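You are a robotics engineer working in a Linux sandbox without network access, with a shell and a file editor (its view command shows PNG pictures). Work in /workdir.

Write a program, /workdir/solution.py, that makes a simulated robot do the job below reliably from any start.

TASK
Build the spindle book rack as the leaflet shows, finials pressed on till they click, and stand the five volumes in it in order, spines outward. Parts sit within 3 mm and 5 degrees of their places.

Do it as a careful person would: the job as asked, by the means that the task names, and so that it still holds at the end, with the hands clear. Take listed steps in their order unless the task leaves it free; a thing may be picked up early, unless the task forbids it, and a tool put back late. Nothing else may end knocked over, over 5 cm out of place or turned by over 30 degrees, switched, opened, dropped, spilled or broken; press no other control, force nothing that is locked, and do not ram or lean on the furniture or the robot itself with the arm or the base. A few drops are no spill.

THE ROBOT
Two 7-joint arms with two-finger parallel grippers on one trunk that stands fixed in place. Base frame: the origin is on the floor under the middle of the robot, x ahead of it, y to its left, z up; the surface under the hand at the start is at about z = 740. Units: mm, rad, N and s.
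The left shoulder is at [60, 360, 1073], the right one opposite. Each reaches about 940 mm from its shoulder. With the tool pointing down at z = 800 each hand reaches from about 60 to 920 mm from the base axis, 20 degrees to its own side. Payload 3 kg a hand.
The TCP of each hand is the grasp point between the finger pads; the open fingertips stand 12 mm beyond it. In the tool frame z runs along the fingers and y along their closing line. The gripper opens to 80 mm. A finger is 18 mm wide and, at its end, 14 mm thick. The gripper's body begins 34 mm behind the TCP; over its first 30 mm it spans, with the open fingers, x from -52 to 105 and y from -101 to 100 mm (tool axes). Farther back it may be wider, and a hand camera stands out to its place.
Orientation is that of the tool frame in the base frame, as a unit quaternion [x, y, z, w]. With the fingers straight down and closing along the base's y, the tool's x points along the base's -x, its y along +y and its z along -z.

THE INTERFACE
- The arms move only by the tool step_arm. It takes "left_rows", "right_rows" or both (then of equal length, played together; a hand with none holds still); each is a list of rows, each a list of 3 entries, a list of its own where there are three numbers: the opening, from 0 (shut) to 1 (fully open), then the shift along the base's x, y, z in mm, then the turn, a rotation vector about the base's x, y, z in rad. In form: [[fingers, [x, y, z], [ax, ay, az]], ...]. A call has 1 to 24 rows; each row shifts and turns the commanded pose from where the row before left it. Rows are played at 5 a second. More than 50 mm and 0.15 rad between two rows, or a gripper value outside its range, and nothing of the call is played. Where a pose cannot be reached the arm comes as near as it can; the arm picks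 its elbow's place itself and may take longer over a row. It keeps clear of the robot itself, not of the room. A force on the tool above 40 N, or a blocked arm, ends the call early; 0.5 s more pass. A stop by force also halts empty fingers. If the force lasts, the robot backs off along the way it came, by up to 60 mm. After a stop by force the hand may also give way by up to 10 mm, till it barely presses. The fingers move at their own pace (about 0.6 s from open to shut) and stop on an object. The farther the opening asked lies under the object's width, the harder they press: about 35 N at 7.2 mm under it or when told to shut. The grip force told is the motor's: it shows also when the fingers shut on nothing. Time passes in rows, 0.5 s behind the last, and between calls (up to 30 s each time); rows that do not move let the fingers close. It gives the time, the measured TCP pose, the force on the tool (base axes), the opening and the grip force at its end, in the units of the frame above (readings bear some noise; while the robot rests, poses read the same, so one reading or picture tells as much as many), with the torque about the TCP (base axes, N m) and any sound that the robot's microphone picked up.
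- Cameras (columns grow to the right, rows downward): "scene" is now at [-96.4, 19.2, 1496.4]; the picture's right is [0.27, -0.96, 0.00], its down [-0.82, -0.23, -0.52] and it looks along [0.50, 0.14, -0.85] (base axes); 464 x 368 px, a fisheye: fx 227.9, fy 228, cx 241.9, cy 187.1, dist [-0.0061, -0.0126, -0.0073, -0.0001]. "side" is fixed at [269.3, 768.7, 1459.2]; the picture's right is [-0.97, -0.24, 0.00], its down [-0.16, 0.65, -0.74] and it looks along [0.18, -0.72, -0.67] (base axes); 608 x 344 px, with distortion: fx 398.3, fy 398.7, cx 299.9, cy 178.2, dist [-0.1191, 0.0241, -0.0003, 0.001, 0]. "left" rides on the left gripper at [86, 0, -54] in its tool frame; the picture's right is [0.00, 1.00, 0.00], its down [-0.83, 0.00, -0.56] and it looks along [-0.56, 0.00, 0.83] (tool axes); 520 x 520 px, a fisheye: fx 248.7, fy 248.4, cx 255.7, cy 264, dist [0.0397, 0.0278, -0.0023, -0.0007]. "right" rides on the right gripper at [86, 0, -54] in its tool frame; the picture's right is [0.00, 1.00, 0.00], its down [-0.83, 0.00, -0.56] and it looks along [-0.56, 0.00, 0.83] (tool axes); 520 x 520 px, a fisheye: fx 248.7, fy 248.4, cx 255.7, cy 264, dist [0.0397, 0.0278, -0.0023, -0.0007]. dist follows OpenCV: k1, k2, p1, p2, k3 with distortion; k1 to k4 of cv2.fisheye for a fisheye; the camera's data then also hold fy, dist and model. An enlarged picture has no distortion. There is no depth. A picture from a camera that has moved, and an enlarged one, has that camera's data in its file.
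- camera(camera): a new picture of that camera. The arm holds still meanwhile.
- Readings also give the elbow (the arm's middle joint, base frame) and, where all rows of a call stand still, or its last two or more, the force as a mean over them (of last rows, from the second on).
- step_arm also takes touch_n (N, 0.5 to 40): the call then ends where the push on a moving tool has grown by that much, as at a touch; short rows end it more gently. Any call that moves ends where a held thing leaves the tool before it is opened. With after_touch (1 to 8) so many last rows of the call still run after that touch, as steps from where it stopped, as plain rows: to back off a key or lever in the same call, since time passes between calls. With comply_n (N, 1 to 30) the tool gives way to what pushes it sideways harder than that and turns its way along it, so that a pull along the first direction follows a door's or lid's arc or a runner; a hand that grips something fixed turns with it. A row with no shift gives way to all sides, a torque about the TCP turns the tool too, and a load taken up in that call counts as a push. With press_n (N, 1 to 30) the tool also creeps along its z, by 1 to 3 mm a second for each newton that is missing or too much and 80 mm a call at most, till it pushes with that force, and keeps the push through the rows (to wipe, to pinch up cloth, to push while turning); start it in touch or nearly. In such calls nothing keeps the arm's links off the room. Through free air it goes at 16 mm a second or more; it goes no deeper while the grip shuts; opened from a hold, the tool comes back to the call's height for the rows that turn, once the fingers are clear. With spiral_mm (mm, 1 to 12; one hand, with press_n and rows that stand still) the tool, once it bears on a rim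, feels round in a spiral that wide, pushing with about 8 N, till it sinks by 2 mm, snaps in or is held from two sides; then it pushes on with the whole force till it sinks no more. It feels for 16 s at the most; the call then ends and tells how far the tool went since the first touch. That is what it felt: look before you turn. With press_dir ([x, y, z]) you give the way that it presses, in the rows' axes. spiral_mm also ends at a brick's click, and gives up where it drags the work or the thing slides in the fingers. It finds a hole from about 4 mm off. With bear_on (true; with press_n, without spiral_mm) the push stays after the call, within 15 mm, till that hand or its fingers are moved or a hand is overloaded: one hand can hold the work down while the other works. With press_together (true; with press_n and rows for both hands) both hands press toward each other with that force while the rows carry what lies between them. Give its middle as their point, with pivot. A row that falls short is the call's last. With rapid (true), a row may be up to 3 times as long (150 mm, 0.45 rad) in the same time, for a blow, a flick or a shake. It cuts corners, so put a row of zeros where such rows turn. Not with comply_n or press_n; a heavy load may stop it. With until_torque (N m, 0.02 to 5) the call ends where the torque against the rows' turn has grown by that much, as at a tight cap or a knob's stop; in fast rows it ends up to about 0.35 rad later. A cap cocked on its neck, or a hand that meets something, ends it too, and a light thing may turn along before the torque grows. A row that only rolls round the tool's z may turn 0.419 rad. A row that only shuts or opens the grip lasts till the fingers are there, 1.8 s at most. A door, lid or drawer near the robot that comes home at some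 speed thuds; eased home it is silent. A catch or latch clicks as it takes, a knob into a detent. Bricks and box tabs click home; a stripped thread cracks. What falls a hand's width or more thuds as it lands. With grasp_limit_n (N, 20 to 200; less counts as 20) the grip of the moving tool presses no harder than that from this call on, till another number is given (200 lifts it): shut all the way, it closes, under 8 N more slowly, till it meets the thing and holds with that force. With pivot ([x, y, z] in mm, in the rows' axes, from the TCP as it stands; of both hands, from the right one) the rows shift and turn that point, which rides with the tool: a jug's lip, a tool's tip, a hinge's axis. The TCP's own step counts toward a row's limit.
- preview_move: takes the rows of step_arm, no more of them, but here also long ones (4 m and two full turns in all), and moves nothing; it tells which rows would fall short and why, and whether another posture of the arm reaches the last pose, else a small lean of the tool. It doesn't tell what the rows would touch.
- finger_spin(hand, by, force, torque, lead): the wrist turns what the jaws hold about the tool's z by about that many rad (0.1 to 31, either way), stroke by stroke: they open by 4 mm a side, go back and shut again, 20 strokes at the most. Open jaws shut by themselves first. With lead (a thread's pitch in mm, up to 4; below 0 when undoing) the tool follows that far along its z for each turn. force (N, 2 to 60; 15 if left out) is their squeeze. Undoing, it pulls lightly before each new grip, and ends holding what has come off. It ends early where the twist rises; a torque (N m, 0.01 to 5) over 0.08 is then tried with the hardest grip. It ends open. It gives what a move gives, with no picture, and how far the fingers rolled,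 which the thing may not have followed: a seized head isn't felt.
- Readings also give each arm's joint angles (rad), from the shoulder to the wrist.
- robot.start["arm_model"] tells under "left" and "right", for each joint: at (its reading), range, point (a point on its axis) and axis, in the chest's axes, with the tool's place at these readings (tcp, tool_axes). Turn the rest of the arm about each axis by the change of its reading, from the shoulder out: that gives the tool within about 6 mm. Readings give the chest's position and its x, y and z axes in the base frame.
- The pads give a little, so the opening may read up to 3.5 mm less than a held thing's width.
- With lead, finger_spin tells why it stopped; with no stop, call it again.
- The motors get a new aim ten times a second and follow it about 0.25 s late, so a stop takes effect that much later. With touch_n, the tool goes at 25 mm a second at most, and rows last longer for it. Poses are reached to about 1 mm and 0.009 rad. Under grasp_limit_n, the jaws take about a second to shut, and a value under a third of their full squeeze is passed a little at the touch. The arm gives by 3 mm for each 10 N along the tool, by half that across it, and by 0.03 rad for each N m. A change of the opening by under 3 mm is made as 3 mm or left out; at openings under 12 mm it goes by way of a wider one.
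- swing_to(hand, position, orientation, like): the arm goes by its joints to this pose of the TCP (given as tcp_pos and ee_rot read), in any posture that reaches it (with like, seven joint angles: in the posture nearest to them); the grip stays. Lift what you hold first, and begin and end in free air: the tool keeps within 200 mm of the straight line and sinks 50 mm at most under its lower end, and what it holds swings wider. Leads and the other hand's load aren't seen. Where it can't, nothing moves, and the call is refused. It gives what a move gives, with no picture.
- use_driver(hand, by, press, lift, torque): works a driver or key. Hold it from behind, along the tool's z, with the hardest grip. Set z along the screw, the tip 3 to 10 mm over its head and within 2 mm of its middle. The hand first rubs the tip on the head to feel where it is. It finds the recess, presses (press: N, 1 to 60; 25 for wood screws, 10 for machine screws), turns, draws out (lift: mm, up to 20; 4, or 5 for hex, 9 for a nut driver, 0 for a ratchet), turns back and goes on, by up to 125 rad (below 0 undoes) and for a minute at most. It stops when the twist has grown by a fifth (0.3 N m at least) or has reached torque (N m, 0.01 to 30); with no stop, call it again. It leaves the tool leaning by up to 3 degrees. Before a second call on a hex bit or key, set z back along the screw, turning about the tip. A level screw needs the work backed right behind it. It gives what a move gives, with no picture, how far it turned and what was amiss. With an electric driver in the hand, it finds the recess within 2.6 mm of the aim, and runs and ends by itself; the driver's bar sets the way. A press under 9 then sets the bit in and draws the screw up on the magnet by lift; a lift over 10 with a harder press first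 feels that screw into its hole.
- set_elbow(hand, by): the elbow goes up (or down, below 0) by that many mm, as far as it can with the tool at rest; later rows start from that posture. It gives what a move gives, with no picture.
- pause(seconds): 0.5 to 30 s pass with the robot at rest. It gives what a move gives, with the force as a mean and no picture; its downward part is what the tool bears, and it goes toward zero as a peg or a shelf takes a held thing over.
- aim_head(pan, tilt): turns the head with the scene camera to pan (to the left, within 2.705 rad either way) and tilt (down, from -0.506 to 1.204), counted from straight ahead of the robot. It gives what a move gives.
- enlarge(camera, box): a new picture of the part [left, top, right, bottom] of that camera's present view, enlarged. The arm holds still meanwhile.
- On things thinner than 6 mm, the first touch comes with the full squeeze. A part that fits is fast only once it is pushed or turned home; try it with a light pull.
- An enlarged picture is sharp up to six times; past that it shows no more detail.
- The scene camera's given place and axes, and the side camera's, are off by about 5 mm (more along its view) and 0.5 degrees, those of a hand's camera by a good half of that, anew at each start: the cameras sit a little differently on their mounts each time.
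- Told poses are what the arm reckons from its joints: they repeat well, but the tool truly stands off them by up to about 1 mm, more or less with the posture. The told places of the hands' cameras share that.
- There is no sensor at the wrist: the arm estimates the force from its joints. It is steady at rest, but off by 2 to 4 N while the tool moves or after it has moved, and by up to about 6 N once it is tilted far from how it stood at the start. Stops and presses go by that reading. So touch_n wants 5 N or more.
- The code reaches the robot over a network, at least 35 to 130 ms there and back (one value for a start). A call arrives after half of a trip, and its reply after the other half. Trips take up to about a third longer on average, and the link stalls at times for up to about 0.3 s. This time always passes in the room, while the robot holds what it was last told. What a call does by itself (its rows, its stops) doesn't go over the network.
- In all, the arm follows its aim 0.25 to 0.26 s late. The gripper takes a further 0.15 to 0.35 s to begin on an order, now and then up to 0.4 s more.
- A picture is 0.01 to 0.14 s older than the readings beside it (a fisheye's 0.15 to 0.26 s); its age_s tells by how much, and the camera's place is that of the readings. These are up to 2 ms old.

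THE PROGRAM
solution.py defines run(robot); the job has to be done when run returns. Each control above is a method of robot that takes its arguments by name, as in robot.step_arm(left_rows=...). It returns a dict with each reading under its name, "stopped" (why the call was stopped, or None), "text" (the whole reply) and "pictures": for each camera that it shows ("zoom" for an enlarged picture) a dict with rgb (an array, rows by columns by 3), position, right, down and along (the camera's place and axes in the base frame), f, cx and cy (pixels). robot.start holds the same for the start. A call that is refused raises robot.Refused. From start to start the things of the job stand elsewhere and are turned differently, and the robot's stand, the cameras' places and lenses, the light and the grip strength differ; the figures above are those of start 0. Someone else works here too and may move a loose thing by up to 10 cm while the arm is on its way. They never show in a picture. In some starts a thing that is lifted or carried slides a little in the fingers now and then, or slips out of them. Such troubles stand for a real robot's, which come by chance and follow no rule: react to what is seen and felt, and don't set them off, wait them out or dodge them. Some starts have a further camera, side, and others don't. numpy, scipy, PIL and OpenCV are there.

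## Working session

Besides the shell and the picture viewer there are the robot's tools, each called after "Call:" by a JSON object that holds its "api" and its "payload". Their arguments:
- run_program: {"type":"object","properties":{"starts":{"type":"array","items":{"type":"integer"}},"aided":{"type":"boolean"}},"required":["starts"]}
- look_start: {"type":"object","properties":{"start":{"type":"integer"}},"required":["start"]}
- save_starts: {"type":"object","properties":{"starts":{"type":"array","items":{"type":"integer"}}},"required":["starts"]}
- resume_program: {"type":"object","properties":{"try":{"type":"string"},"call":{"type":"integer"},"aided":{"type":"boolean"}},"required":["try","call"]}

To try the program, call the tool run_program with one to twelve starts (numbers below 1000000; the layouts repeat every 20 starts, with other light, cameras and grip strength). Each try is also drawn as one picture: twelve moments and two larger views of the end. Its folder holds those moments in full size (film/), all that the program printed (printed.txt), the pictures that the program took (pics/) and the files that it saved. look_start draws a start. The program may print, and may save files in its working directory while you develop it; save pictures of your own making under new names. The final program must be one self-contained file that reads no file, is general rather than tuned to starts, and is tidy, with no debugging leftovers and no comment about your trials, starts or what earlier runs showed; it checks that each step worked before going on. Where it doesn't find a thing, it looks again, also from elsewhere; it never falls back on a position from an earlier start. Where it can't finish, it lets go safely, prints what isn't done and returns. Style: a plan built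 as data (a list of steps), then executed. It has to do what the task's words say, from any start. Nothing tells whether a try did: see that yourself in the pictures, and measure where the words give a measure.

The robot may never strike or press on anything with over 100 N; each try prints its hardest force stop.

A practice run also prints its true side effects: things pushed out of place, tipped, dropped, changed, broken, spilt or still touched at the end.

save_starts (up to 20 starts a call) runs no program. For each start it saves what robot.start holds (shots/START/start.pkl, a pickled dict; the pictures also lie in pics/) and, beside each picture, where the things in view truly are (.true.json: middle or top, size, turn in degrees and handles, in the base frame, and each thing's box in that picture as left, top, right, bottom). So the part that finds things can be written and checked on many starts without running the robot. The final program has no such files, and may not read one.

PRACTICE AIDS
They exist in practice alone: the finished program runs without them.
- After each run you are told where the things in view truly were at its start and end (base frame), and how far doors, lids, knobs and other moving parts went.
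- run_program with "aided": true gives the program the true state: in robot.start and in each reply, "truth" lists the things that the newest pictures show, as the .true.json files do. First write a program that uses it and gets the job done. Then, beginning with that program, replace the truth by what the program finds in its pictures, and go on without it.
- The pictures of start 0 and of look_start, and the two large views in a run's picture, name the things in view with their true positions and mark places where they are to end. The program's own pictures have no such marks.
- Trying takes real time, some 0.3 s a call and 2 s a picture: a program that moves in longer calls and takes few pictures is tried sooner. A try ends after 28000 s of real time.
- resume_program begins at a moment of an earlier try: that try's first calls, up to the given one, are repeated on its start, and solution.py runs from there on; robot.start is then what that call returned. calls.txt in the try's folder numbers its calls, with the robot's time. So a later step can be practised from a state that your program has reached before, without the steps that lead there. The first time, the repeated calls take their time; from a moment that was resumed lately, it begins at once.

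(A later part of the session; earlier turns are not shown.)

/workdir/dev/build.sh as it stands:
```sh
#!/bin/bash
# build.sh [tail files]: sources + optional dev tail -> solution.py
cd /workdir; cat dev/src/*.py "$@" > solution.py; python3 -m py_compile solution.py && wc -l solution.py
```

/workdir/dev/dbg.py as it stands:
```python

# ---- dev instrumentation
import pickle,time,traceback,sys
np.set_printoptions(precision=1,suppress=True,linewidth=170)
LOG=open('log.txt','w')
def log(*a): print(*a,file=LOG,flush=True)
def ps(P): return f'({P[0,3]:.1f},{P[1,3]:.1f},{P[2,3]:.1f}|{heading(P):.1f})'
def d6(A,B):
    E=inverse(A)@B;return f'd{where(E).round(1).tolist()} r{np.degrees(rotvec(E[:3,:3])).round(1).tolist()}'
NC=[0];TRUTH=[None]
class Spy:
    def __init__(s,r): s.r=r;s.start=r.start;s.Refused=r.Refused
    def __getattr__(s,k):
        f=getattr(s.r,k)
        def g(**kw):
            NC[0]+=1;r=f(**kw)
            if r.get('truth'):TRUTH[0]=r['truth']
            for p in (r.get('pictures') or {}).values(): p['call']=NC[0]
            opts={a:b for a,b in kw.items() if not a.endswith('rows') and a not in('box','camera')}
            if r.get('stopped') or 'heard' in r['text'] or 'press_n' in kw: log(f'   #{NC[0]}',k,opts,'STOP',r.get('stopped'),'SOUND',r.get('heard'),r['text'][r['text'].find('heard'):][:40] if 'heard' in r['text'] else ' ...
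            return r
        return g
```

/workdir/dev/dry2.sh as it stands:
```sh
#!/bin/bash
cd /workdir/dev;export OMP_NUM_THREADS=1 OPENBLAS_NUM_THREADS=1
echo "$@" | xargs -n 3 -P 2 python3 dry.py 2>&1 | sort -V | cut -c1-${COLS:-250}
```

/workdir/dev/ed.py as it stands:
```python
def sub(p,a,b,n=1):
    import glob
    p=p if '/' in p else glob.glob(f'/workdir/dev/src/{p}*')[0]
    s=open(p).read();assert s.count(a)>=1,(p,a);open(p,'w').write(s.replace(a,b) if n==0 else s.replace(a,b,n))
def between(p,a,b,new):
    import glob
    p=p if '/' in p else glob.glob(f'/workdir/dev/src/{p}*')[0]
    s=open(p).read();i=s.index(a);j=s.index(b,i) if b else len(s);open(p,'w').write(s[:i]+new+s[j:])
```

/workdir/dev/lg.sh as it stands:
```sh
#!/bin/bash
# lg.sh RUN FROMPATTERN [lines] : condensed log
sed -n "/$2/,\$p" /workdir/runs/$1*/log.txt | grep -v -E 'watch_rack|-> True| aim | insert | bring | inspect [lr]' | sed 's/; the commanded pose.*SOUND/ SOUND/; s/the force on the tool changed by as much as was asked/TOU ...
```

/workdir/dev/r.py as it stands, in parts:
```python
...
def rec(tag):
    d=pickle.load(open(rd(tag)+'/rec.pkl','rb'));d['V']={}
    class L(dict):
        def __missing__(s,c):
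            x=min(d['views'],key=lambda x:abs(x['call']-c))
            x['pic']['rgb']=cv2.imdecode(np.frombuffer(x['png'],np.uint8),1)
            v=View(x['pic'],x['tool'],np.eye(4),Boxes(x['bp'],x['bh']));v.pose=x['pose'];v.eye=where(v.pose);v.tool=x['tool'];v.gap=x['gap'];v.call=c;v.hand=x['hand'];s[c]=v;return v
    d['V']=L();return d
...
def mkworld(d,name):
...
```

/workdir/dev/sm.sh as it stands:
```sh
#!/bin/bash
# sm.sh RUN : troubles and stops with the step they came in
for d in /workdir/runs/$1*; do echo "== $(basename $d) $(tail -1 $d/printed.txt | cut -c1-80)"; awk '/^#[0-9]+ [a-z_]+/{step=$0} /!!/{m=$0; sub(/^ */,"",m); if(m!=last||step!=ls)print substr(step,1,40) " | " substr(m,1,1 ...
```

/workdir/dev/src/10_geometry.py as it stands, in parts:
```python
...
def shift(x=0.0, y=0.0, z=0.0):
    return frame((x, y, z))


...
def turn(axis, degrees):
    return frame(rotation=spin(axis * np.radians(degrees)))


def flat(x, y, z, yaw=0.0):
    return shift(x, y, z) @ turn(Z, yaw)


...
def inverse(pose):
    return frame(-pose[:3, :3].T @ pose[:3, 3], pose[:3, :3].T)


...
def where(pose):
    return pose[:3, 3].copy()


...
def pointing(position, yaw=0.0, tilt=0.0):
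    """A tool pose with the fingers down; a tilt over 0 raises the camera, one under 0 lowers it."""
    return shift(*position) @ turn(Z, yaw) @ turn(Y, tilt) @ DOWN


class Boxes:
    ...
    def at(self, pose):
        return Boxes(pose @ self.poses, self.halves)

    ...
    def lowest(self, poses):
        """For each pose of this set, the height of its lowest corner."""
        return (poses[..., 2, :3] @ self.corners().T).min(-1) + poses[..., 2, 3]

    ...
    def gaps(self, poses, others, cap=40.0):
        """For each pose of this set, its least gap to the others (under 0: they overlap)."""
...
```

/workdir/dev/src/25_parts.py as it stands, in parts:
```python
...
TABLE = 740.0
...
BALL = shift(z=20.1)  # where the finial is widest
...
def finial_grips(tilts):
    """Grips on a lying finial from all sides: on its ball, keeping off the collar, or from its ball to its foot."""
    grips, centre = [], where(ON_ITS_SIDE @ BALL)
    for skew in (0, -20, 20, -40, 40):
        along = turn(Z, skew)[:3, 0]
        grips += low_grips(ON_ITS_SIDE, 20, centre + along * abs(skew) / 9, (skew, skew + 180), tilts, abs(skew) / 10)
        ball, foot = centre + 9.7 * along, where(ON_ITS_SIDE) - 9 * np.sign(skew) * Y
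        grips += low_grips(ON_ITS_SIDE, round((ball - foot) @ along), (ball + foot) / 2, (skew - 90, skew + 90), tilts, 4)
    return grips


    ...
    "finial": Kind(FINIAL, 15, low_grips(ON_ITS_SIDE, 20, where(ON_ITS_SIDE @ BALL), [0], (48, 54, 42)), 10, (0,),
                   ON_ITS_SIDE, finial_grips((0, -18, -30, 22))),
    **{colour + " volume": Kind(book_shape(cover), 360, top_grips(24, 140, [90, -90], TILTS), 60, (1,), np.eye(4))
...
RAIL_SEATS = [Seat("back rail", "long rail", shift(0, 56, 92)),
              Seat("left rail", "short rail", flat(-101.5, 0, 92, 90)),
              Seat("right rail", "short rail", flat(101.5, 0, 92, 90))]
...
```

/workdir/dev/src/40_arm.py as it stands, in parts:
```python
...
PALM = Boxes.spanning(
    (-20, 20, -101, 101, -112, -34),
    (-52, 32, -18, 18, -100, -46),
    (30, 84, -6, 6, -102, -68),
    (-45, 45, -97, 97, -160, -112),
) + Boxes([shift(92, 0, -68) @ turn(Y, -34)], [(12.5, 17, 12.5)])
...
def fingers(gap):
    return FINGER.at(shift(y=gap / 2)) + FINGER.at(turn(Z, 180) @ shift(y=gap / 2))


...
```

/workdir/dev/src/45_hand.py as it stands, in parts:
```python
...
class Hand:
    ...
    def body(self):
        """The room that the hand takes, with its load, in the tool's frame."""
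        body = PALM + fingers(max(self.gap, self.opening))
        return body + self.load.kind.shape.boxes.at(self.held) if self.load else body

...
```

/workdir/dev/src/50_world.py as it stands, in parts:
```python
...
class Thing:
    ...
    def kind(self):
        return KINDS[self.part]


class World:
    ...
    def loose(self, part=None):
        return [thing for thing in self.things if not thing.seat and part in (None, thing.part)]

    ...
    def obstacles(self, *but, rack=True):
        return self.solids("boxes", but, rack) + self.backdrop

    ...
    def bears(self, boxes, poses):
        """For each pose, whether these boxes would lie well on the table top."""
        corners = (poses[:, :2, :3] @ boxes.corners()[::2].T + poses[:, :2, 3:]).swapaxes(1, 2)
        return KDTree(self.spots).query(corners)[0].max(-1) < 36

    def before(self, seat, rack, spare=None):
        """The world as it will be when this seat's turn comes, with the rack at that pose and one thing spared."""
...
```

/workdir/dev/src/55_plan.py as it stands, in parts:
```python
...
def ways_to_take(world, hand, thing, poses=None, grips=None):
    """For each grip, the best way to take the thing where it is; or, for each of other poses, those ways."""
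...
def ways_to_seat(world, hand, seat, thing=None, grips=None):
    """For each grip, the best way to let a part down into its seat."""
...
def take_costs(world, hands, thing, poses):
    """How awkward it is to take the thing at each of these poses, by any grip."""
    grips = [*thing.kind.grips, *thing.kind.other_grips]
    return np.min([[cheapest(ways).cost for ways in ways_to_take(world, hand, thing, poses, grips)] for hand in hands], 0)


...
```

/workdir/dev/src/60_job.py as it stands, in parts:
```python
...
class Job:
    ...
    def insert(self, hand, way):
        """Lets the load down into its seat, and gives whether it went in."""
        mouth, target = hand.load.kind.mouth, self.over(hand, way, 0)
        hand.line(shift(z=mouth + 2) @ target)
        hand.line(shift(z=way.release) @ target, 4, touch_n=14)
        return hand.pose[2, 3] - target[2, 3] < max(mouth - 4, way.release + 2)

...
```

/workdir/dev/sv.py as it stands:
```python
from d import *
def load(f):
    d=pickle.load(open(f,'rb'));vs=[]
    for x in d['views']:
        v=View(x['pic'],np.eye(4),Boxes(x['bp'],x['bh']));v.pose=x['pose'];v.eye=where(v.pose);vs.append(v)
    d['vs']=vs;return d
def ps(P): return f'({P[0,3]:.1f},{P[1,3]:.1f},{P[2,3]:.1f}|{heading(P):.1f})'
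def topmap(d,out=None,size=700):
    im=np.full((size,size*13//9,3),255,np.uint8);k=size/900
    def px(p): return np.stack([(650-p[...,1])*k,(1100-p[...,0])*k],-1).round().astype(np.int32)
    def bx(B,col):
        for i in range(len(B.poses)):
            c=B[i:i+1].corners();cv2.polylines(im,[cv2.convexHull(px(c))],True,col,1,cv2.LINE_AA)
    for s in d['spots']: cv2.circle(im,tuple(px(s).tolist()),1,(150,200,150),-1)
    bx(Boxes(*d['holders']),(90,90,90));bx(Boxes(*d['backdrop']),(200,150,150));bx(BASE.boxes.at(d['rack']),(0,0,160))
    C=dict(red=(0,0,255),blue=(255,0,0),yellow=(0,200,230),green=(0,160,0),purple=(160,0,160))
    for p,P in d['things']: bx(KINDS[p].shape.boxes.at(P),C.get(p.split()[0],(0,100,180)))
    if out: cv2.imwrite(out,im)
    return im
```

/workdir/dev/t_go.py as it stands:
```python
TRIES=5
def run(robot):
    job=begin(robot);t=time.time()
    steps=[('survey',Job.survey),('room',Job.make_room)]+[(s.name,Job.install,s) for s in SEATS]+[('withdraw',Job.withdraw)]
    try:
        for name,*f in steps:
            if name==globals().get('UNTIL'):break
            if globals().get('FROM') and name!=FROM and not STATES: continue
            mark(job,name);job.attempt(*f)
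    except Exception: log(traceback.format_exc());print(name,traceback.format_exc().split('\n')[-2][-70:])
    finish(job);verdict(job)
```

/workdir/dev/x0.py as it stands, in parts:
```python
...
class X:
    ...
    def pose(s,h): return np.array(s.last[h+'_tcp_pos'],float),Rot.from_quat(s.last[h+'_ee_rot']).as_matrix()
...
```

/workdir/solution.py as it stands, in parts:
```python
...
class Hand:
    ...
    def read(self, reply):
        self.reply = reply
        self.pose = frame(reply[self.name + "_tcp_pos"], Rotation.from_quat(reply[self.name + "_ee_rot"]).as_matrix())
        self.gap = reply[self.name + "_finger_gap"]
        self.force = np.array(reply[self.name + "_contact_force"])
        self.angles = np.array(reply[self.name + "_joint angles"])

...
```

View /workdir/tmp/o.png

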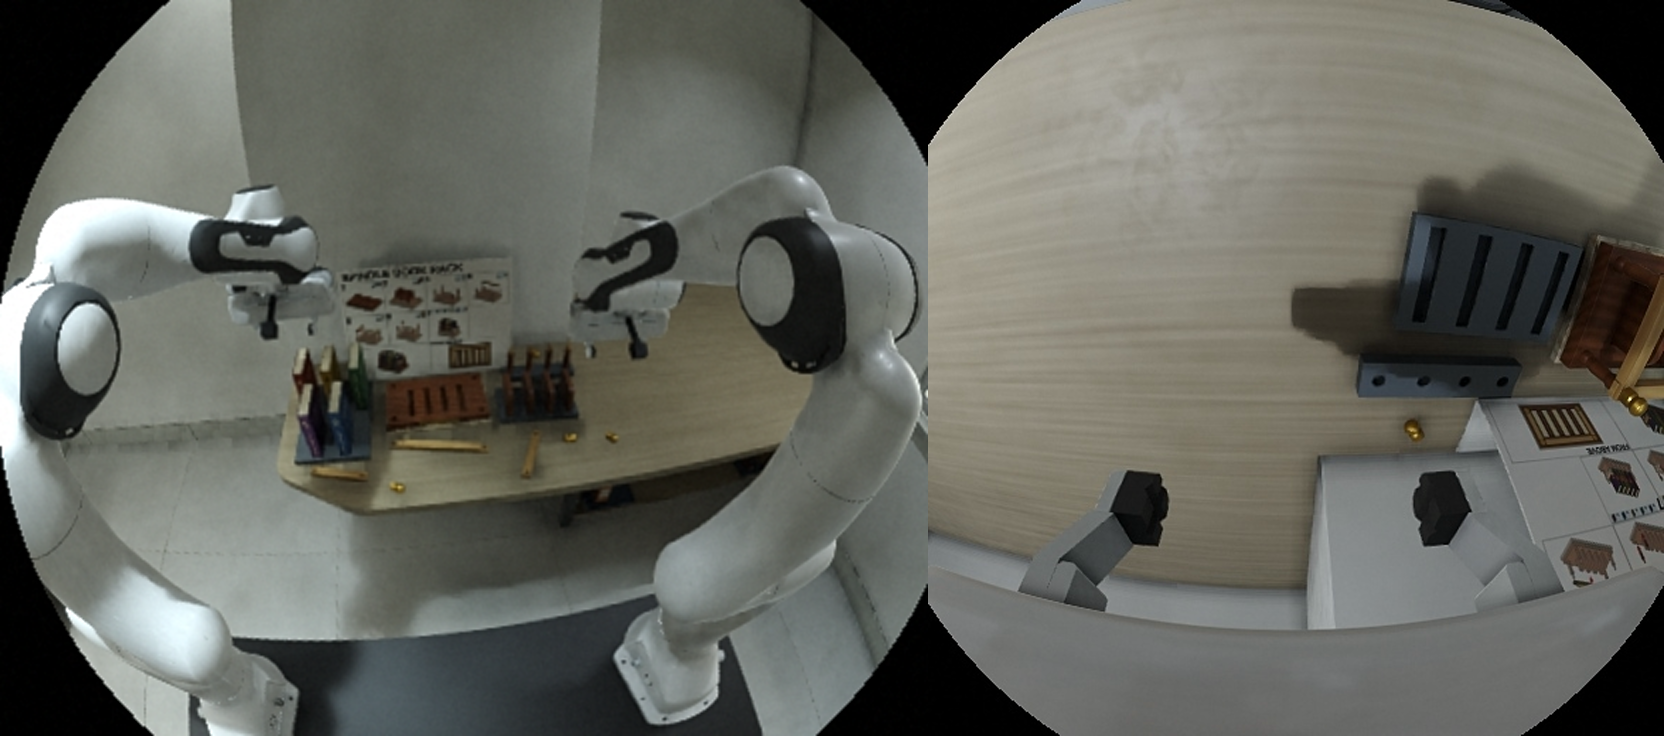

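```bash
cd /workdir/dev && cat > ../tmp/c.py <<'E'
import sys;sys.path.insert(0,'/workdir/dev')
from r import *
d=rec('040_start116');W,hands=mkworld(d,15);th=W.loose('finial')[0];h=hands[0];print(ps(th.pose))
obs=W.obstacles(th);c=where(th.pose@BALL)
names=['hold']*3
for roll,off in ((0,0),(-10,0),(10,0),(0,-20),(0,20)):
  print('roll',roll,'off',off)
  for tilt in (-18,-24,-30,-34,-38):
    row=[]
    for yaw in range(-10,50,6):
        T=pointing((c[0],c[1],756.5),yaw,tilt)@turn(X,roll)@shift(y=off);body=PALM+fingers(29+2*abs(off))
        T=shift(z=max(0,741-body.lowest(T)))@T
        row.append(f'{body.gaps(T,obs)[0]:5.1f}')
    print(tilt,*row,f'z{T[2,3]:.1f}')
E
python3 ../tmp/c.py
```

```text
(888.0,-308.2,749.0|-141.8)
roll 0 off 0
-18 -30.2 -27.0 -25.0 -23.6 -15.4  -7.1   1.1   1.5  -6.7 -14.2 z756.5
-24 -30.6 -27.1 -24.9 -19.4 -11.3  -3.0   5.3   4.9  -3.5 -11.2 z756.5
-30 -30.9 -27.2 -23.4 -15.3  -7.2  -4.1  -4.8  -4.8  -4.8  -8.2 z756.5
-34 -31.1 -27.3 -20.7 -12.7  -4.5  -7.0 -12.3 -12.3 -12.3 -12.3 z756.5
-38 -31.1 -27.1 -17.4  -9.4  -3.8  -8.4 -14.1 -16.5 -16.5 -16.5 z759.8
roll -10 off 0
-18 -22.1 -19.4 -17.4 -15.9  -7.8   0.4  -0.6 -10.5 -19.5 -27.7 z759.8
-24 -22.9 -19.4 -17.3 -10.5  -2.3   5.8   5.5  -3.6 -12.0 -19.9 z760.1
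-30 -23.2 -19.4 -13.4  -5.2  -3.1  -4.5  -4.5  -4.5 -10.1 -17.8 z760.1
-34 -23.2 -18.0 -10.0  -2.0  -6.4 -11.8 -11.9 -11.9 -10.6 -16.6 z760.0
-38 -22.9 -14.2  -6.2  -3.8  -8.4 -13.9 -16.5 -16.5 -15.3 -15.3 z762.7
roll 10 off 0
-18 -46.7 -44.1 -38.9 -29.3 -21.3 -13.0  -4.7   3.6   2.0  -5.2 z759.8
-24 -46.7 -42.6 -36.3 -26.3 -18.3 -10.1  -1.7   6.6   6.5  -1.1 z760.1
-30 -45.3 -40.8 -33.7 -23.3 -15.3  -7.1  -0.7  -2.4  -3.9  -4.5 z760.1
-34 -44.4 -39.8 -31.9 -21.3 -13.3  -5.1  -5.8  -9.8 -11.3 -11.9 z760.0
-38 -43.4 -38.9 -29.6 -18.8 -10.8  -2.7  -7.4 -13.3 -16.0 -16.5 z762.7
roll 0 off -20
-18 -10.3  -7.0  -5.0  -5.2  -4.5  -3.0   1.1  -9.0 -19.0 -28.0 z756.5
-24 -10.7  -7.2  -4.9  -4.7  -3.6  -1.6   5.3  -5.6 -15.7 -25.0 z756.5
-30 -11.0  -7.2  -4.8  -4.1  -4.1  -4.8  -4.8  -4.8 -12.5 -22.0 z756.5
-34 -11.1  -7.3  -4.7  -3.8  -7.1 -12.3 -12.3 -12.3 -12.3 -20.1 z756.5
-38 -11.2  -7.3  -4.6  -3.4  -8.6 -15.2 -16.5 -16.5 -14.4 -18.1 z759.8
roll 0 off 20
-18 -50.2 -42.7 -31.6 -23.6 -15.4  -7.1   1.1   7.3   3.1  -1.3 z756.5
-24 -50.6 -38.6 -27.5 -19.4 -11.3  -3.0   5.3   6.1   2.2  -1.6 z756.5
-30 -46.8 -34.5 -23.4 -15.3  -7.2   1.1  -1.5  -4.8  -4.8  -4.8 z756.5
-34 -44.2 -31.8 -20.7 -12.7  -4.5  -0.5  -4.2  -9.0 -12.3 -12.3 z756.5
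-38 -41.0 -28.6 -17.4  -9.4  -3.2  -2.2  -5.5 -10.3 -16.1 -16.5 z759.8
```

```bash
cd /workdir/dev && python3 - <<'E'
from ed import *
sub('25','for skew in (0, -20, 20, -40, 40):','for skew in range(-42, 43, 7):')
sub('25','finial_grips((0, -18, -30, 22))','finial_grips((0, -15, -25, 22))')
E
cd .. && dev/build.sh && cat > tmp/c.py <<'E'
import sys;sys.path.insert(0,'/workdir/dev')
from r import *
import time
for run in ('040_start116','040_start112'):
  d=rec(run);W,hands=mkworld(d,15);th=W.loose('finial')[0];P=th.pose;B=W.backdrop;rng=np.random.default_rng(0);o=[];t=time.time()
  for k in range(24):
    c=shift(*where(P@BALL));th.pose=shift(*rng.normal(0,1,2))@c@turn(Z,rng.normal(0,4))@inverse(c)@P;W.backdrop=B.at(shift(*rng.normal(0,1,2)))
    o.append(take_costs(W,hands,th,[th.pose])[0])
  print(np.round(o,1),(time.time()-t)/24)
E
python3 tmp/c.py; dev/dry2.sh 040_start116
```

```text
1977 solution.py
[8.  8.  6.6 7.3 7.3 7.3 7.3 7.3 7.3 8.  7.3 8.  8.  8.  8.  6.9 7.3 8.  7.3 7.3 7.3 8.  7.3 7.3] 0.053712656100591026
[ 8.3  8.7 10.4  9.   8.9  9.6  8.8  9.   7.8  7.2  9.2  9.   7.6  8.   8.   7.6  9.3  8.2  9.2 10.4 10.1  8.5  9.   7.8] 0.07160940766334534
040_start116 ok 32s drawn 21 ~long  ~short ~finia ~finia
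```

```bash
cd /workdir && dev/build.sh dev/dbg.py dev/t_main.py dev/t_go.py && python3 -c "import ast;ast.parse(open('solution.py').read())"
```

```text
2149 solution.py
```

Call:
{"api": "run_program", "payload": {"starts": [132,135,136,124,129], "aided": true}}

```text
start 132: the program ran to its end; ended at 460 s after 334 calls; force stops 0; side effects: none; picture: runs/041_start132/film.png
truly, at the start (base frame, mm): rack base middle [655.0, 65.0, 757.0], turned -81.0 degrees; spindle middle [745.0, -110.0, 796.0], turned 0.0 degrees; spindle middle [745.0, -160.0, 796.0], turned 0.0 degrees; spindle middle [745.0, -210.0, 796.0], turned 0.0 degrees; spindle middle [745.0, -260.0, 796.0], turned 0.0 degrees; long rail middle [535.0, 70.0, 747.0], turned -90.0 degrees; short rail middle [462.0, 146.0, 747.0], turned -12.0 degrees; short rail middle [457.0, -17.0, 747.0], turned 145.0 degrees; divider middle [601.0, -158.0, 784.0], turned -72.0 degrees; divider middle [616.0, -204.0, 784.0], turned -72.0 degrees; divider middle [631.0, -250.0, 784.0], turned -72.0 degrees; divider middle [646.0, -295.0, 784.0], turned -72.0 degrees; red volume middle [696.0, 397.0, 817.0], turned -88.0 degrees; blue volume middle [564.0, 293.0, 817.0], turned -88.0 degrees; yellow volume middle [698.0, 331.0, 817.0], turned -88.0 degrees; green volume middle [701.0, 265.0, 817.0], turned -88.0 degrees
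truly, at the end (base frame, mm): rack base middle [655.0, 65.0, 757.0], turned -81.0 degrees; spindle middle [615.0, -43.0, 808.0], turned 23.0 degrees; spindle middle [584.0, 157.0, 808.0], turned 24.0 degrees; spindle middle [726.0, -27.0, 808.0], turned 9.0 degrees; spindle middle [695.0, 175.0, 808.0], turned 40.0 degrees; long rail middle [535.0, 70.0, 747.0], turned -90.0 degrees; short rail middle [462.0, 146.0, 747.0], turned -12.0 degrees; short rail middle [457.0, -17.0, 747.0], turned 145.0 degrees; divider middle [638.0, 123.0, 796.0], turned -82.0 degrees; divider middle [644.0, 84.0, 796.0], turned -81.0 degrees; divider middle [650.0, 45.0, 796.0], turned -81.0 degrees; divider middle [656.0, 6.0, 796.0], turned -81.0 degrees; red volume middle [696.0, 397.0, 817.0], turned -88.0 degrees; blue volume middle [564.0, 293.0, 817.0], turned -88.0 degrees; yellow volume middle [698.0, 331.0, 817.0], turned -88.0 degrees; green volume middle [701.0, 265.0, 817.0], turned -88.0 degrees
back rail <run_path>.Trouble: the long rail cannot be got at
off: back rail:[-23.7, -173.7, -92.0]t0 left rail:[-8.7, -177.9, -92.0]t0 right rail:[-51.5, -208.3, -92.0]t0 volume 1:[-243.1, 100.4, -28.0]t0 7 clicks 0 319 MB

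start 135: the program ran to its end; ended at 1358 s after 875 calls; force stops 0; side effects: none; picture: runs/041_start135/film.png
truly, at the start (base frame, mm): rack base middle [710.0, 170.0, 757.0], turned -90.0 degrees; spindle middle [798.0, 4.0, 796.0], turned -2.0 degrees; spindle middle [796.0, -46.0, 796.0], turned -2.0 degrees; spindle middle [794.0, -96.0, 796.0], turned -2.0 degrees; spindle middle [792.0, -146.0, 796.0], turned -2.0 degrees; long rail middle [811.0, 188.0, 747.0], turned 90.0 degrees; short rail middle [523.0, 296.0, 747.0], turned 13.0 degrees; short rail middle [640.0, -266.0, 747.0], turned -155.0 degrees; divider middle [694.0, 7.0, 784.0], turned -89.0 degrees; divider middle [694.0, -41.0, 784.0], turned -89.0 degrees; divider middle [695.0, -89.0, 784.0], turned -89.0 degrees; divider middle [695.0, -137.0, 784.0], turned -89.0 degrees; red volume middle [763.0, 481.0, 817.0], turned -90.0 degrees; blue volume middle [627.0, 382.0, 817.0], turned -90.0 degrees; yellow volume middle [763.0, 415.0, 817.0], turned -90.0 degrees; green volume middle [763.0, 349.0, 817.0], turned -90.0 degrees
truly, at the end (base frame, mm): rack base middle [573.0, 170.0, 757.0], turned -90.0 degrees; spindle middle [629.0, 272.0, 808.0], turned 60.0 degrees; spindle middle [518.0, 68.0, 808.0], turned 16.0 degrees; spindle middle [517.0, 271.0, 808.0], turned 46.0 degrees; spindle middle [630.0, 68.0, 808.0], turned 15.0 degrees; long rail middle [629.0, 170.0, 839.0], turned 90.0 degrees; short rail middle [573.0, 271.0, 839.0], turned -90.0 degrees; short rail middle [574.0, 68.0, 839.0], turned -90.0 degrees; divider middle [564.0, 229.0, 796.0], turned -90.0 degrees; divider middle [565.0, 189.0, 796.0], turned -90.0 degrees; divider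 middle [565.0, 110.0, 796.0], turned -90.0 degrees; divider middle [566.0, 150.0, 796.0], turned -90.0 degrees; red volume middle [564.0, 248.0, 845.0], turned -90.0 degrees; blue volume middle [567.0, 207.0, 845.0], turned -90.0 degrees; yellow volume middle [564.0, 168.0, 845.0], turned -89.0 degrees; green volume middle [565.0, 130.0, 845.0], turned -90.0 degrees
off: volume 2:[2.2, 2.0, 0.0]t0 volume 3:[2.0, -1.0, 0.0]t0 2 clicks 4 309 MB

start 136: the program ran to its end; ended at 1413 s after 973 calls; force stops 0; side effects: none; picture: runs/041_start136/film.png
truly, at the start (base frame, mm): rack base middle [716.0, -31.0, 757.0], turned -89.0 degrees; spindle middle [798.0, -228.0, 796.0], turned -1.0 degrees; spindle middle [798.0, -278.0, 796.0], turned -1.0 degrees; spindle middle [797.0, -328.0, 796.0], turned -1.0 degrees; spindle middle [796.0, -378.0, 796.0], turned -1.0 degrees; long rail middle [586.0, -26.0, 747.0], turned -101.0 degrees; short rail middle [531.0, 197.0, 747.0], turned 167.0 degrees; short rail middle [533.0, -225.0, 747.0], turned -114.0 degrees; divider middle [691.0, -200.0, 784.0], turned -93.0 degrees; divider middle [689.0, -248.0, 784.0], turned -93.0 degrees; divider middle [686.0, -296.0, 784.0], turned -93.0 degrees; divider middle [684.0, -344.0, 784.0], turned -93.0 degrees; red volume middle [763.0, 281.0, 817.0], turned -90.0 degrees; blue volume middle [627.0, 182.0, 817.0], turned -90.0 degrees; yellow volume middle [763.0, 215.0, 817.0], turned -90.0 degrees; green volume middle [763.0, 149.0, 817.0], turned -90.0 degrees
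truly, at the end (base frame, mm): rack base middle [696.0, -32.0, 757.0], turned -89.0 degrees; spindle middle [642.0, -136.0, 808.0], turned 16.0 degrees; spindle middle [638.0, 68.0, 808.0], turned 46.0 degrees; spindle middle [755.0, -133.0, 808.0], turned 27.0 degrees; spindle middle [751.0, 70.0, 808.0], turned 46.0 degrees; long rail middle [753.0, -32.0, 839.0], turned -89.0 degrees; short rail middle [699.0, -135.0, 839.0], turned -89.0 degrees; short rail middle [695.0, 69.0, 839.0], turned -89.0 degrees; divider middle [689.0, -92.0, 796.0], turned -89.0 degrees; divider middle [689.0, -52.0, 796.0], turned -89.0 degrees; divider middle [687.0, -13.0, 796.0], turned -89.0 degrees; divider middle [687.0, 26.0, 796.0], turned -89.0 degrees; red volume middle [763.0, 281.0, 817.0], turned -90.0 degrees; blue volume middle [627.0, 182.0, 817.0], turned -90.0 degrees; yellow volume middle [763.0, 215.0, 817.0], turned -90.0 degrees; green volume middle [763.0, 149.0, 817.0], turned -90.0 degrees
front left finial <run_path>.Trouble: the right hand was stopped on its way
off: volume 1:[-233.4, 80.5, -28.0]t0 volume 2:[-176.0, -57.3, -28.0]t0 volume 3:[-245.8, 79.3, -28.0]t0 volume 4:[-219.0, 78.1, -28.0]t0 4 clicks 2 316 MB

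start 124: the program ran to its end; ended at 1392 s after 921 calls; force stops 0; side effects: none; picture: runs/041_start124/film.png
truly, at the start (base frame, mm): rack base middle [531.0, 10.0, 757.0], turned -86.0 degrees; spindle middle [597.0, -169.0, 796.0], turned -6.0 degrees; spindle middle [592.0, -219.0, 796.0], turned -6.0 degrees; spindle middle [587.0, -268.0, 796.0], turned -6.0 degrees; spindle middle [582.0, -318.0, 796.0], turned -6.0 degrees; long rail middle [408.0, 46.0, 747.0], turned -85.0 degrees; short rail middle [321.0, 140.0, 747.0], turned 169.0 degrees; short rail middle [302.0, -346.0, 747.0], turned -7.0 degrees; divider middle [459.0, -204.0, 784.0], turned -90.0 degrees; divider middle [459.0, -252.0, 784.0], turned -90.0 degrees; divider middle [459.0, -300.0, 784.0], turned -90.0 degrees; divider middle [459.0, -348.0, 784.0], turned -90.0 degrees; red volume middle [557.0, 336.0, 817.0], turned -89.0 degrees; blue volume middle [424.0, 234.0, 817.0], turned -89.0 degrees; yellow volume middle [559.0, 270.0, 817.0], turned -89.0 degrees; green volume middle [561.0, 204.0, 817.0], turned -89.0 degrees
truly, at the end (base frame, mm): rack base middle [494.0, 8.0, 757.0], turned -86.0 degrees; spindle middle [445.0, -97.0, 808.0], turned 20.0 degrees; spindle middle [431.0, 106.0, 808.0], turned 34.0 degrees; spindle middle [557.0, -90.0, 808.0], turned 18.0 degrees; spindle middle [543.0, 114.0, 808.0], turned 34.0 degrees; long rail middle [550.0, 12.0, 839.0], turned -86.0 degrees; short rail middle [487.0, 110.0, 839.0], turned -86.0 degrees; short rail middle [502.0, -94.0, 839.0], turned -86.0 degrees; divider middle [482.0, 66.0, 796.0], turned -86.0 degrees; divider middle [485.0, 27.0, 796.0], turned -86.0 degrees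; divider middle [488.0, -12.0, 796.0], turned -86.0 degrees; divider middle [490.0, -51.0, 796.0], turned -86.0 degrees; red volume middle [479.0, 86.0, 845.0], turned -86.0 degrees; blue volume middle [484.0, 47.0, 845.0], turned -87.0 degrees; yellow volume middle [486.0, 8.0, 845.0], turned -86.0 degrees; green volume middle [490.0, -32.0, 845.0], turned -86.0 degrees
off: 0 clicks 4 325 MB

start 129: the program ran to its end; ended at 1358 s after 915 calls; force stops 0; side effects: none; picture: runs/041_start129/film.png
truly, at the start (base frame, mm): rack base middle [543.0, 124.0, 757.0], turned 91.0 degrees; spindle middle [640.0, -100.0, 796.0], turned 1.0 degrees; spindle middle [641.0, -150.0, 796.0], turned 1.0 degrees; spindle middle [642.0, -200.0, 796.0], turned 1.0 degrees; spindle middle [643.0, -250.0, 796.0], turned 1.0 degrees; long rail middle [315.0, 135.0, 747.0], turned -87.0 degrees; short rail middle [409.0, 182.0, 747.0], turned 21.0 degrees; short rail middle [355.0, -95.0, 747.0], turned 94.0 degrees; divider middle [519.0, -58.0, 784.0], turned -88.0 degrees; divider middle [521.0, -106.0, 784.0], turned -88.0 degrees; divider middle [523.0, -154.0, 784.0], turned -88.0 degrees; divider middle [524.0, -202.0, 784.0], turned -88.0 degrees; red volume middle [613.0, 431.0, 817.0], turned -90.0 degrees; blue volume middle [477.0, 332.0, 817.0], turned -90.0 degrees; yellow volume middle [613.0, 365.0, 817.0], turned -90.0 degrees; green volume middle [613.0, 299.0, 817.0], turned -90.0 degrees
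truly, at the end (base frame, mm): rack base middle [543.0, 124.0, 757.0], turned 91.0 degrees; spindle middle [597.0, 226.0, 808.0], turned -60.0 degrees; spindle middle [601.0, 23.0, 808.0], turned 16.0 degrees; spindle middle [486.0, 224.0, 808.0], turned 47.0 degrees; spindle middle [489.0, 21.0, 808.0], turned 31.0 degrees; long rail middle [487.0, 123.0, 839.0], turned -89.0 degrees; short rail middle [541.0, 225.0, 839.0], turned 91.0 degrees; short rail middle [545.0, 23.0, 839.0], turned 91.0 degrees; divider middle [551.0, 143.0, 796.0], turned -89.0 degrees; divider middle [551.0, 183.0, 796.0], turned -89.0 degrees; divider middle [551.0, 104.0, 796.0], turned -89.0 degrees; divider middle [553.0, 65.0, 796.0], turned -89.0 degrees; red volume middle [553.0, 45.0, 845.0], turned 91.0 degrees; blue volume middle [552.0, 86.0, 845.0], turned 91.0 degrees; yellow volume middle [551.0, 122.0, 845.0], turned 91.0 degrees; green volume middle [552.0, 161.0, 845.0], turned 91.0 degrees
off: volume 4:[-2.4, -1.6, 0.0]t0 1 clicks 4 312 MB
```

```bash
cd /workdir && dev/sm.sh 041 | cut -c1-130; dev/lg.sh 041_start132 'make_room' 6 200;  dev/lg.sh 041_start132 'install back rail' 6 200; dev/lg.sh 040_start112 'make_room' 8 200; echo; dev/lg.sh 041_start136 'install front left finial' 22 220
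```

```text
== 041_start124 off: 0 clicks 4 325 MB
#511 install back left finial | !! the left hand finds no free way
== 041_start129 off: volume 4:[-2.4, -1.6, 0.0]t0 1 clicks 4 312 MB
#601 install front right finial | !! the finial lies otherwise than it did
#789 install volume 5 | !! the volume 5 does not go in
== 041_start132 off: back rail:[-23.7, -173.7, -92.0]t0 left rail:[-8.7, -177.9, -92.0]t0 right 
#333 install back rail | !! the long rail cannot be got at
== 041_start135 off: volume 2:[2.2, 2.0, 0.0]t0 volume 3:[2.0, -1.0, 0.0]t0 2 clicks 4 309 MB
#688 install volume 1 | !! the right arm does not reach that far
== 041_start136 off: volume 1:[-233.4, 80.5, -28.0]t0 volume 2:[-176.0, -57.3, -28.0]t0 volume 3
#84 make_room | !! the long rail is not where it was
#488 install right rail | !! the short rail lies otherwise than it did
#586 install back right finial | !! the finial is not where it was
#714 install front left finial | !! the finial is not where it was
#773 install front left finial | !! the finial is not where it was
#834 install front left finial | !! the finial is not where it was
#893 install front left finial | !! the finial is not where it was
#955 install front left finial | !! the right hand was stopped on its way
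#80 make_room
 #80 roomy_pose
  -> (653.2,65.4,740.0|-81.3)  
 #80 detour long rail(533.7,68.9,740.0|90.0) back rail
  -> (NOWAY,NOWAY)  
 #80 detour long rail(533.7,68.9,740.0|90.0) back rail
#333 install back rail
 #333 detour long rail(533.7,68.9,740.0|90.0) back rail
  -> (NOWAY,NOWAY)  
 !! the long rail cannot be got at
#333 recover
#333 install back rail
#79 make_room
 #79 roomy_pose
  -> (653.5,65.5,740.0|-81.0)  (6s)
 #79 detour long rail(534.5,69.0,740.0|90.1) back rail
  -> (Way[right c4.4 [535.0, 14.0, 754.0] yaw90 lean[0.0, 0.0] rel0.0],Way[right c3.4 [505.0, -460.0, 754.0] yaw0 lean[0.0, 0.0] rel0.0])  
 #79 relocate long rail(534.5,69.0,740.0|90.1) Way[right c4.4 [535.0, 14.0, 754.0] yaw90 lean[0.0, 0.0] rel0.0] Way[right c3.4 [505.0, -460.0, 754.0] yaw0 lean[0.0, 0.0] rel0.0]
  #79 grasp long rail(534.5,69.0,740.0|90.1) Way[right c4.4 [535.0, 14.0, 754.0] yaw90 lean[0.0, 0.0] rel0.0]
   resting @88 s0.87 d[0.2, -1.0, 0.2] r[0.0, 0.0, -0.0]

#714 install front left finial
 #714 grasp finial(560.8,-312.0,749.0|-86.8) Way[right c5.2 [562.0, -332.0, 756.0] yaw-87 lean[-0.0, 48.0] rel0.0]
   #719 lift_elbow left (160.3,720.0,1020.4|-105.0) q [-0.3, -0.8, -1.0] -> [-1.0, -0.5, -0.3] plan [-1.3, -0.5, -0.0] 0.7
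  resting @725 s0.42 d[-0.2, 3.8, -4.6] r[20.7, 0.0, -1.1]
  !! the finial is not where it was
 !! the finial is not where it was
#725 recover
 #725 look_round
   #761 lift_elbow left (676.6,-12.8,1000.7|180.0) q [0.1, 0.7, 0.5] -> [0.3, 0.6, 0.4] plan [0.5, 0.6, 0.0] 0.1
#773 install front left finial
 #773 grasp finial(560.7,-312.4,749.0|-86.7) Way[right c5.2 [562.0, -332.0, 756.0] yaw-87 lean[-0.0, 48.0] rel0.0]
  resting @783 s0.43 d[1.2, 0.9, 22.3] r[176.0, -0.0, -9.2]
  !! the finial is not where it was
 !! the finial is not where it was
#783 recover
 #783 look_round
   #823 lift_elbow left (566.5,58.1,999.5|-179.9) q [0.0, 0.2, 0.5] -> [0.0, 0.2, 0.5] plan [0.5, 0.2, 0.0] 0.0
   #826 swing_back left (566.5,58.2,999.5|-179.9) q [0.0, 0.2, 0.5] -> [0.5, 0.2, 0.0] plan [0.5, 0.2, -0.0] 0.4
#834 install front left finial
 #834 grasp finial(562.1,-312.2,749.0|-99.3) Way[right c5.0 [559.0, -332.0, 756.0] yaw-99 lean[-0.0, 54.0] rel0.0]
   #839 lift_elbow left (159.8,719.9,1019.9|-105.0) q [-0.6, -0.6, -0.7] -> [-1.1, -0.5, -0.2] plan [-1.3, -0.5, 0.0] 0.3
  resting @845 s0.38 d[-0.3, 3.0, -4.8] r[24.3, 0.0, -1.3]
```

```bash
cd /workdir && python3 dev/r.py 041_start136 725 783 845n 596 904n map15; dev/lg.sh 041_start136 '#955 install' 12 260;  dev/lg.sh 041_start136 '#586 install' 5 200; grep -n 'thing left' runs/041*/log.txt | cut -c1-150
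```

```text
#955 install front left finial
 #955 grasp finial(562.0,-336.8,749.0|95.2) Way[right c5.2 [560.0, -317.0, 756.0] yaw95 lean[-0.0, 48.0] rel0.0]
   #960 lift_elbow left (160.0,719.4,1020.1|-105.2) q [-0.6, -0.6, -0.7] -> [-1.1, -0.5, -0.2] plan [-1.3, -0.5, 0.0] 1.4
  resting @966 s0.78 d[0.1, -0.1, 2.6] r[6.1, 0.0, -0.3]
  -> None gap18.0 
   #972 step_arm {} STOP stopped in row 4 (right hand): the held thing left the tool SOUND None 
  !! the right hand was stopped on its way
 !! the right hand was stopped on its way
Traceback (most recent call last):
  File "solution.py", line 2147, in run
    mark(job,name);job.attempt(*f)
                   ~~~~~~~~~~~^^^^
#586 install back right finial
 #586 grasp finial(562.1,-310.5,749.0|-100.0) Way[right c10.8 [559.0, -330.0, 756.0] yaw-100 lean[0.0, 42.0] rel0.0]
   #591 lift_elbow left (160.4,719.6,1019.9|-105.1) q [-0.3, -0.8, -0.9] -> [-0.9, -0.5, -0.4] plan [-1.3, -0.5, 0.0] 0.7
  resting @596 s0.49 d[-0.2, -2.5, -3.0] r[-17.5, 0.0, 0.9]
  !! the finial is not where it was
runs/041_start136/log.txt:454:   #972 step_arm {} STOP stopped in row 4 (right hand): the held thing left the tool; the commanded pose is now the meas
```

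View /workdir/tmp/o.png

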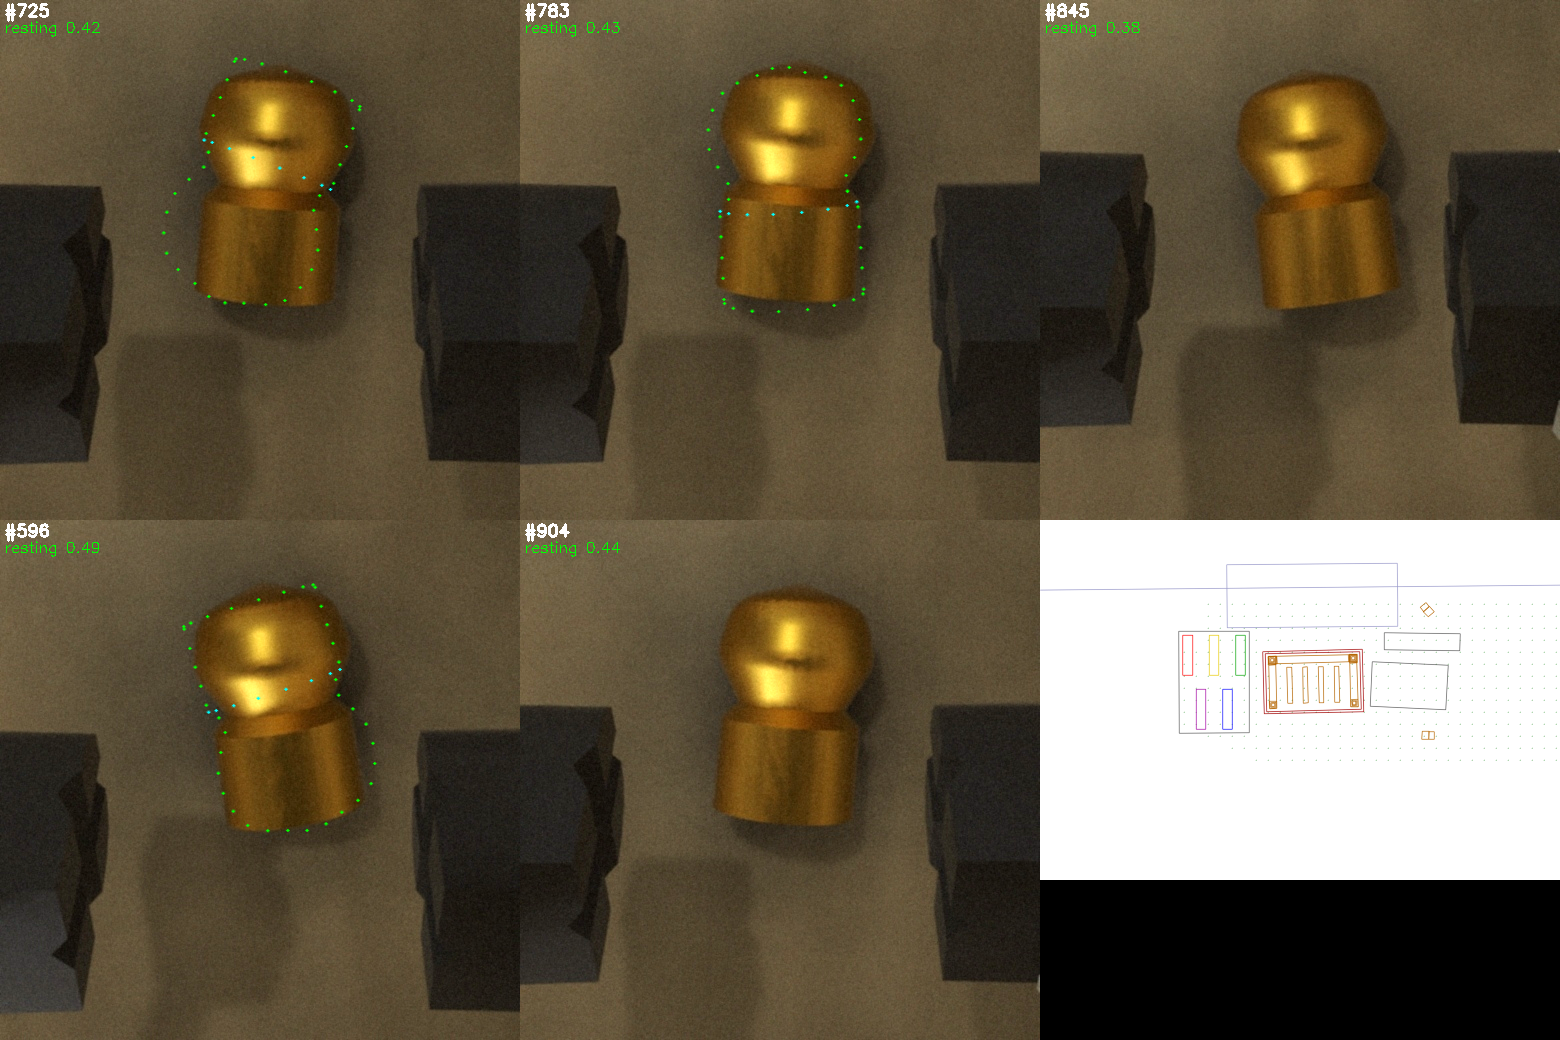

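```bash
cd /workdir && python3 dev/r.py 041_start132 map0 040_start112 map0 && cat > tmp/c.py <<'E'
import sys;sys.path.insert(0,'/workdir/dev')
from r import *
for run in ('041_start132','040_start112'):
    d=rec(run);W,hands=mkworld(d,0);th=W.loose('long rail')[0];seat=RAIL_SEATS[0];later=W.before(seat,W.rack,th)
    print(len(W.spots),[[round(w.cost,1) for w in ways_to_seat(later,h,seat,th)] for h in hands])
    print([[round(w.cost,1) for w in ways_to_take(W,h,th,grips=[*th.kind.grips,*th.kind.other_grips])] for h in hands])
    K=th.kind;poses=np.array([flat(*s,TABLE,y) for s in W.spots for y in range(0,180,30)])
    g=K.shape.boxes.gaps(poses,W.obstacles(th)+later.obstacles(th));b=W.bears(K.shape.boxes,poses)
    print([(ps(p)) for p in poses[(g>38)&b]][:40:4],((g>38)&b).sum())
E
python3 tmp/c.py | sed 's/np.float64//g'
```

```text
535 [[(inf), (inf), (inf), (inf), (inf), (inf), (inf), (inf), (inf)], [(inf), (7.4), (inf), (inf), (5.7), (inf), (inf), (inf), (10.1)]]
[[(5.3), (5.0), (inf), (4.9), (6.7), (9.0), (8.0), (6.4), (11.5), (4.5), (inf), (4.8), (inf), (9.8), (inf), (10.8), (inf), (9.1), (9.6), (10.1), (10.5)], [(5.2), (inf), (4.9), (8.3), (inf), (6.7), (4.5), (8.1), (6.3), (inf), (4.4), (inf), (4.9), (inf), (9.8), (inf), (10.8), (9.5), (9.1), (10.6), (10.1)]]
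['(440.0,-550.0,740.0|90.0)', '(470.0,-550.0,740.0|60.0)', '(470.0,-490.0,740.0|120.0)', '(500.0,-550.0,740.0|120.0)', '(530.0,-610.0,740.0|0.0)', '(530.0,-580.0,740.0|30.0)', '(530.0,-550.0,740.0|60.0)', '(530.0,-520.0,740.0|0.0)', '(530.0,-490.0,740.0|0.0)', '(530.0,-460.0,740.0|0.0)'] 270
535 [[(11.3), (inf), (inf), (inf), (inf), (7.8), (inf), (12.3), (inf)], [(8.7), (5.1), (inf), (6.8), (3.9), (inf), (12.8), (6.7), (8.5)]]
[[(5.4), (4.9), (inf), (5.2), (6.7), (9.5), (inf), (6.4), (11.4), (4.4), (inf), (4.8), (inf), (9.8), (inf), (10.8), (inf), (9.1), (9.6), (10.1), (10.5)], [(5.2), (inf), (4.9), (inf), (inf), (6.7), (4.7), (8.0), (6.3), (inf), (4.4), (inf), (4.9), (inf), (9.8), (inf), (10.8), (9.5), (9.1), (10.6), (10.1)]]
['(440.0,-550.0,740.0|90.0)', '(470.0,-550.0,740.0|60.0)', '(470.0,-490.0,740.0|120.0)', '(500.0,-550.0,740.0|120.0)', '(530.0,-610.0,740.0|0.0)', '(530.0,-580.0,740.0|30.0)', '(530.0,-550.0,740.0|60.0)', '(530.0,-520.0,740.0|0.0)', '(530.0,-490.0,740.0|0.0)', '(530.0,-460.0,740.0|0.0)'] 270
```

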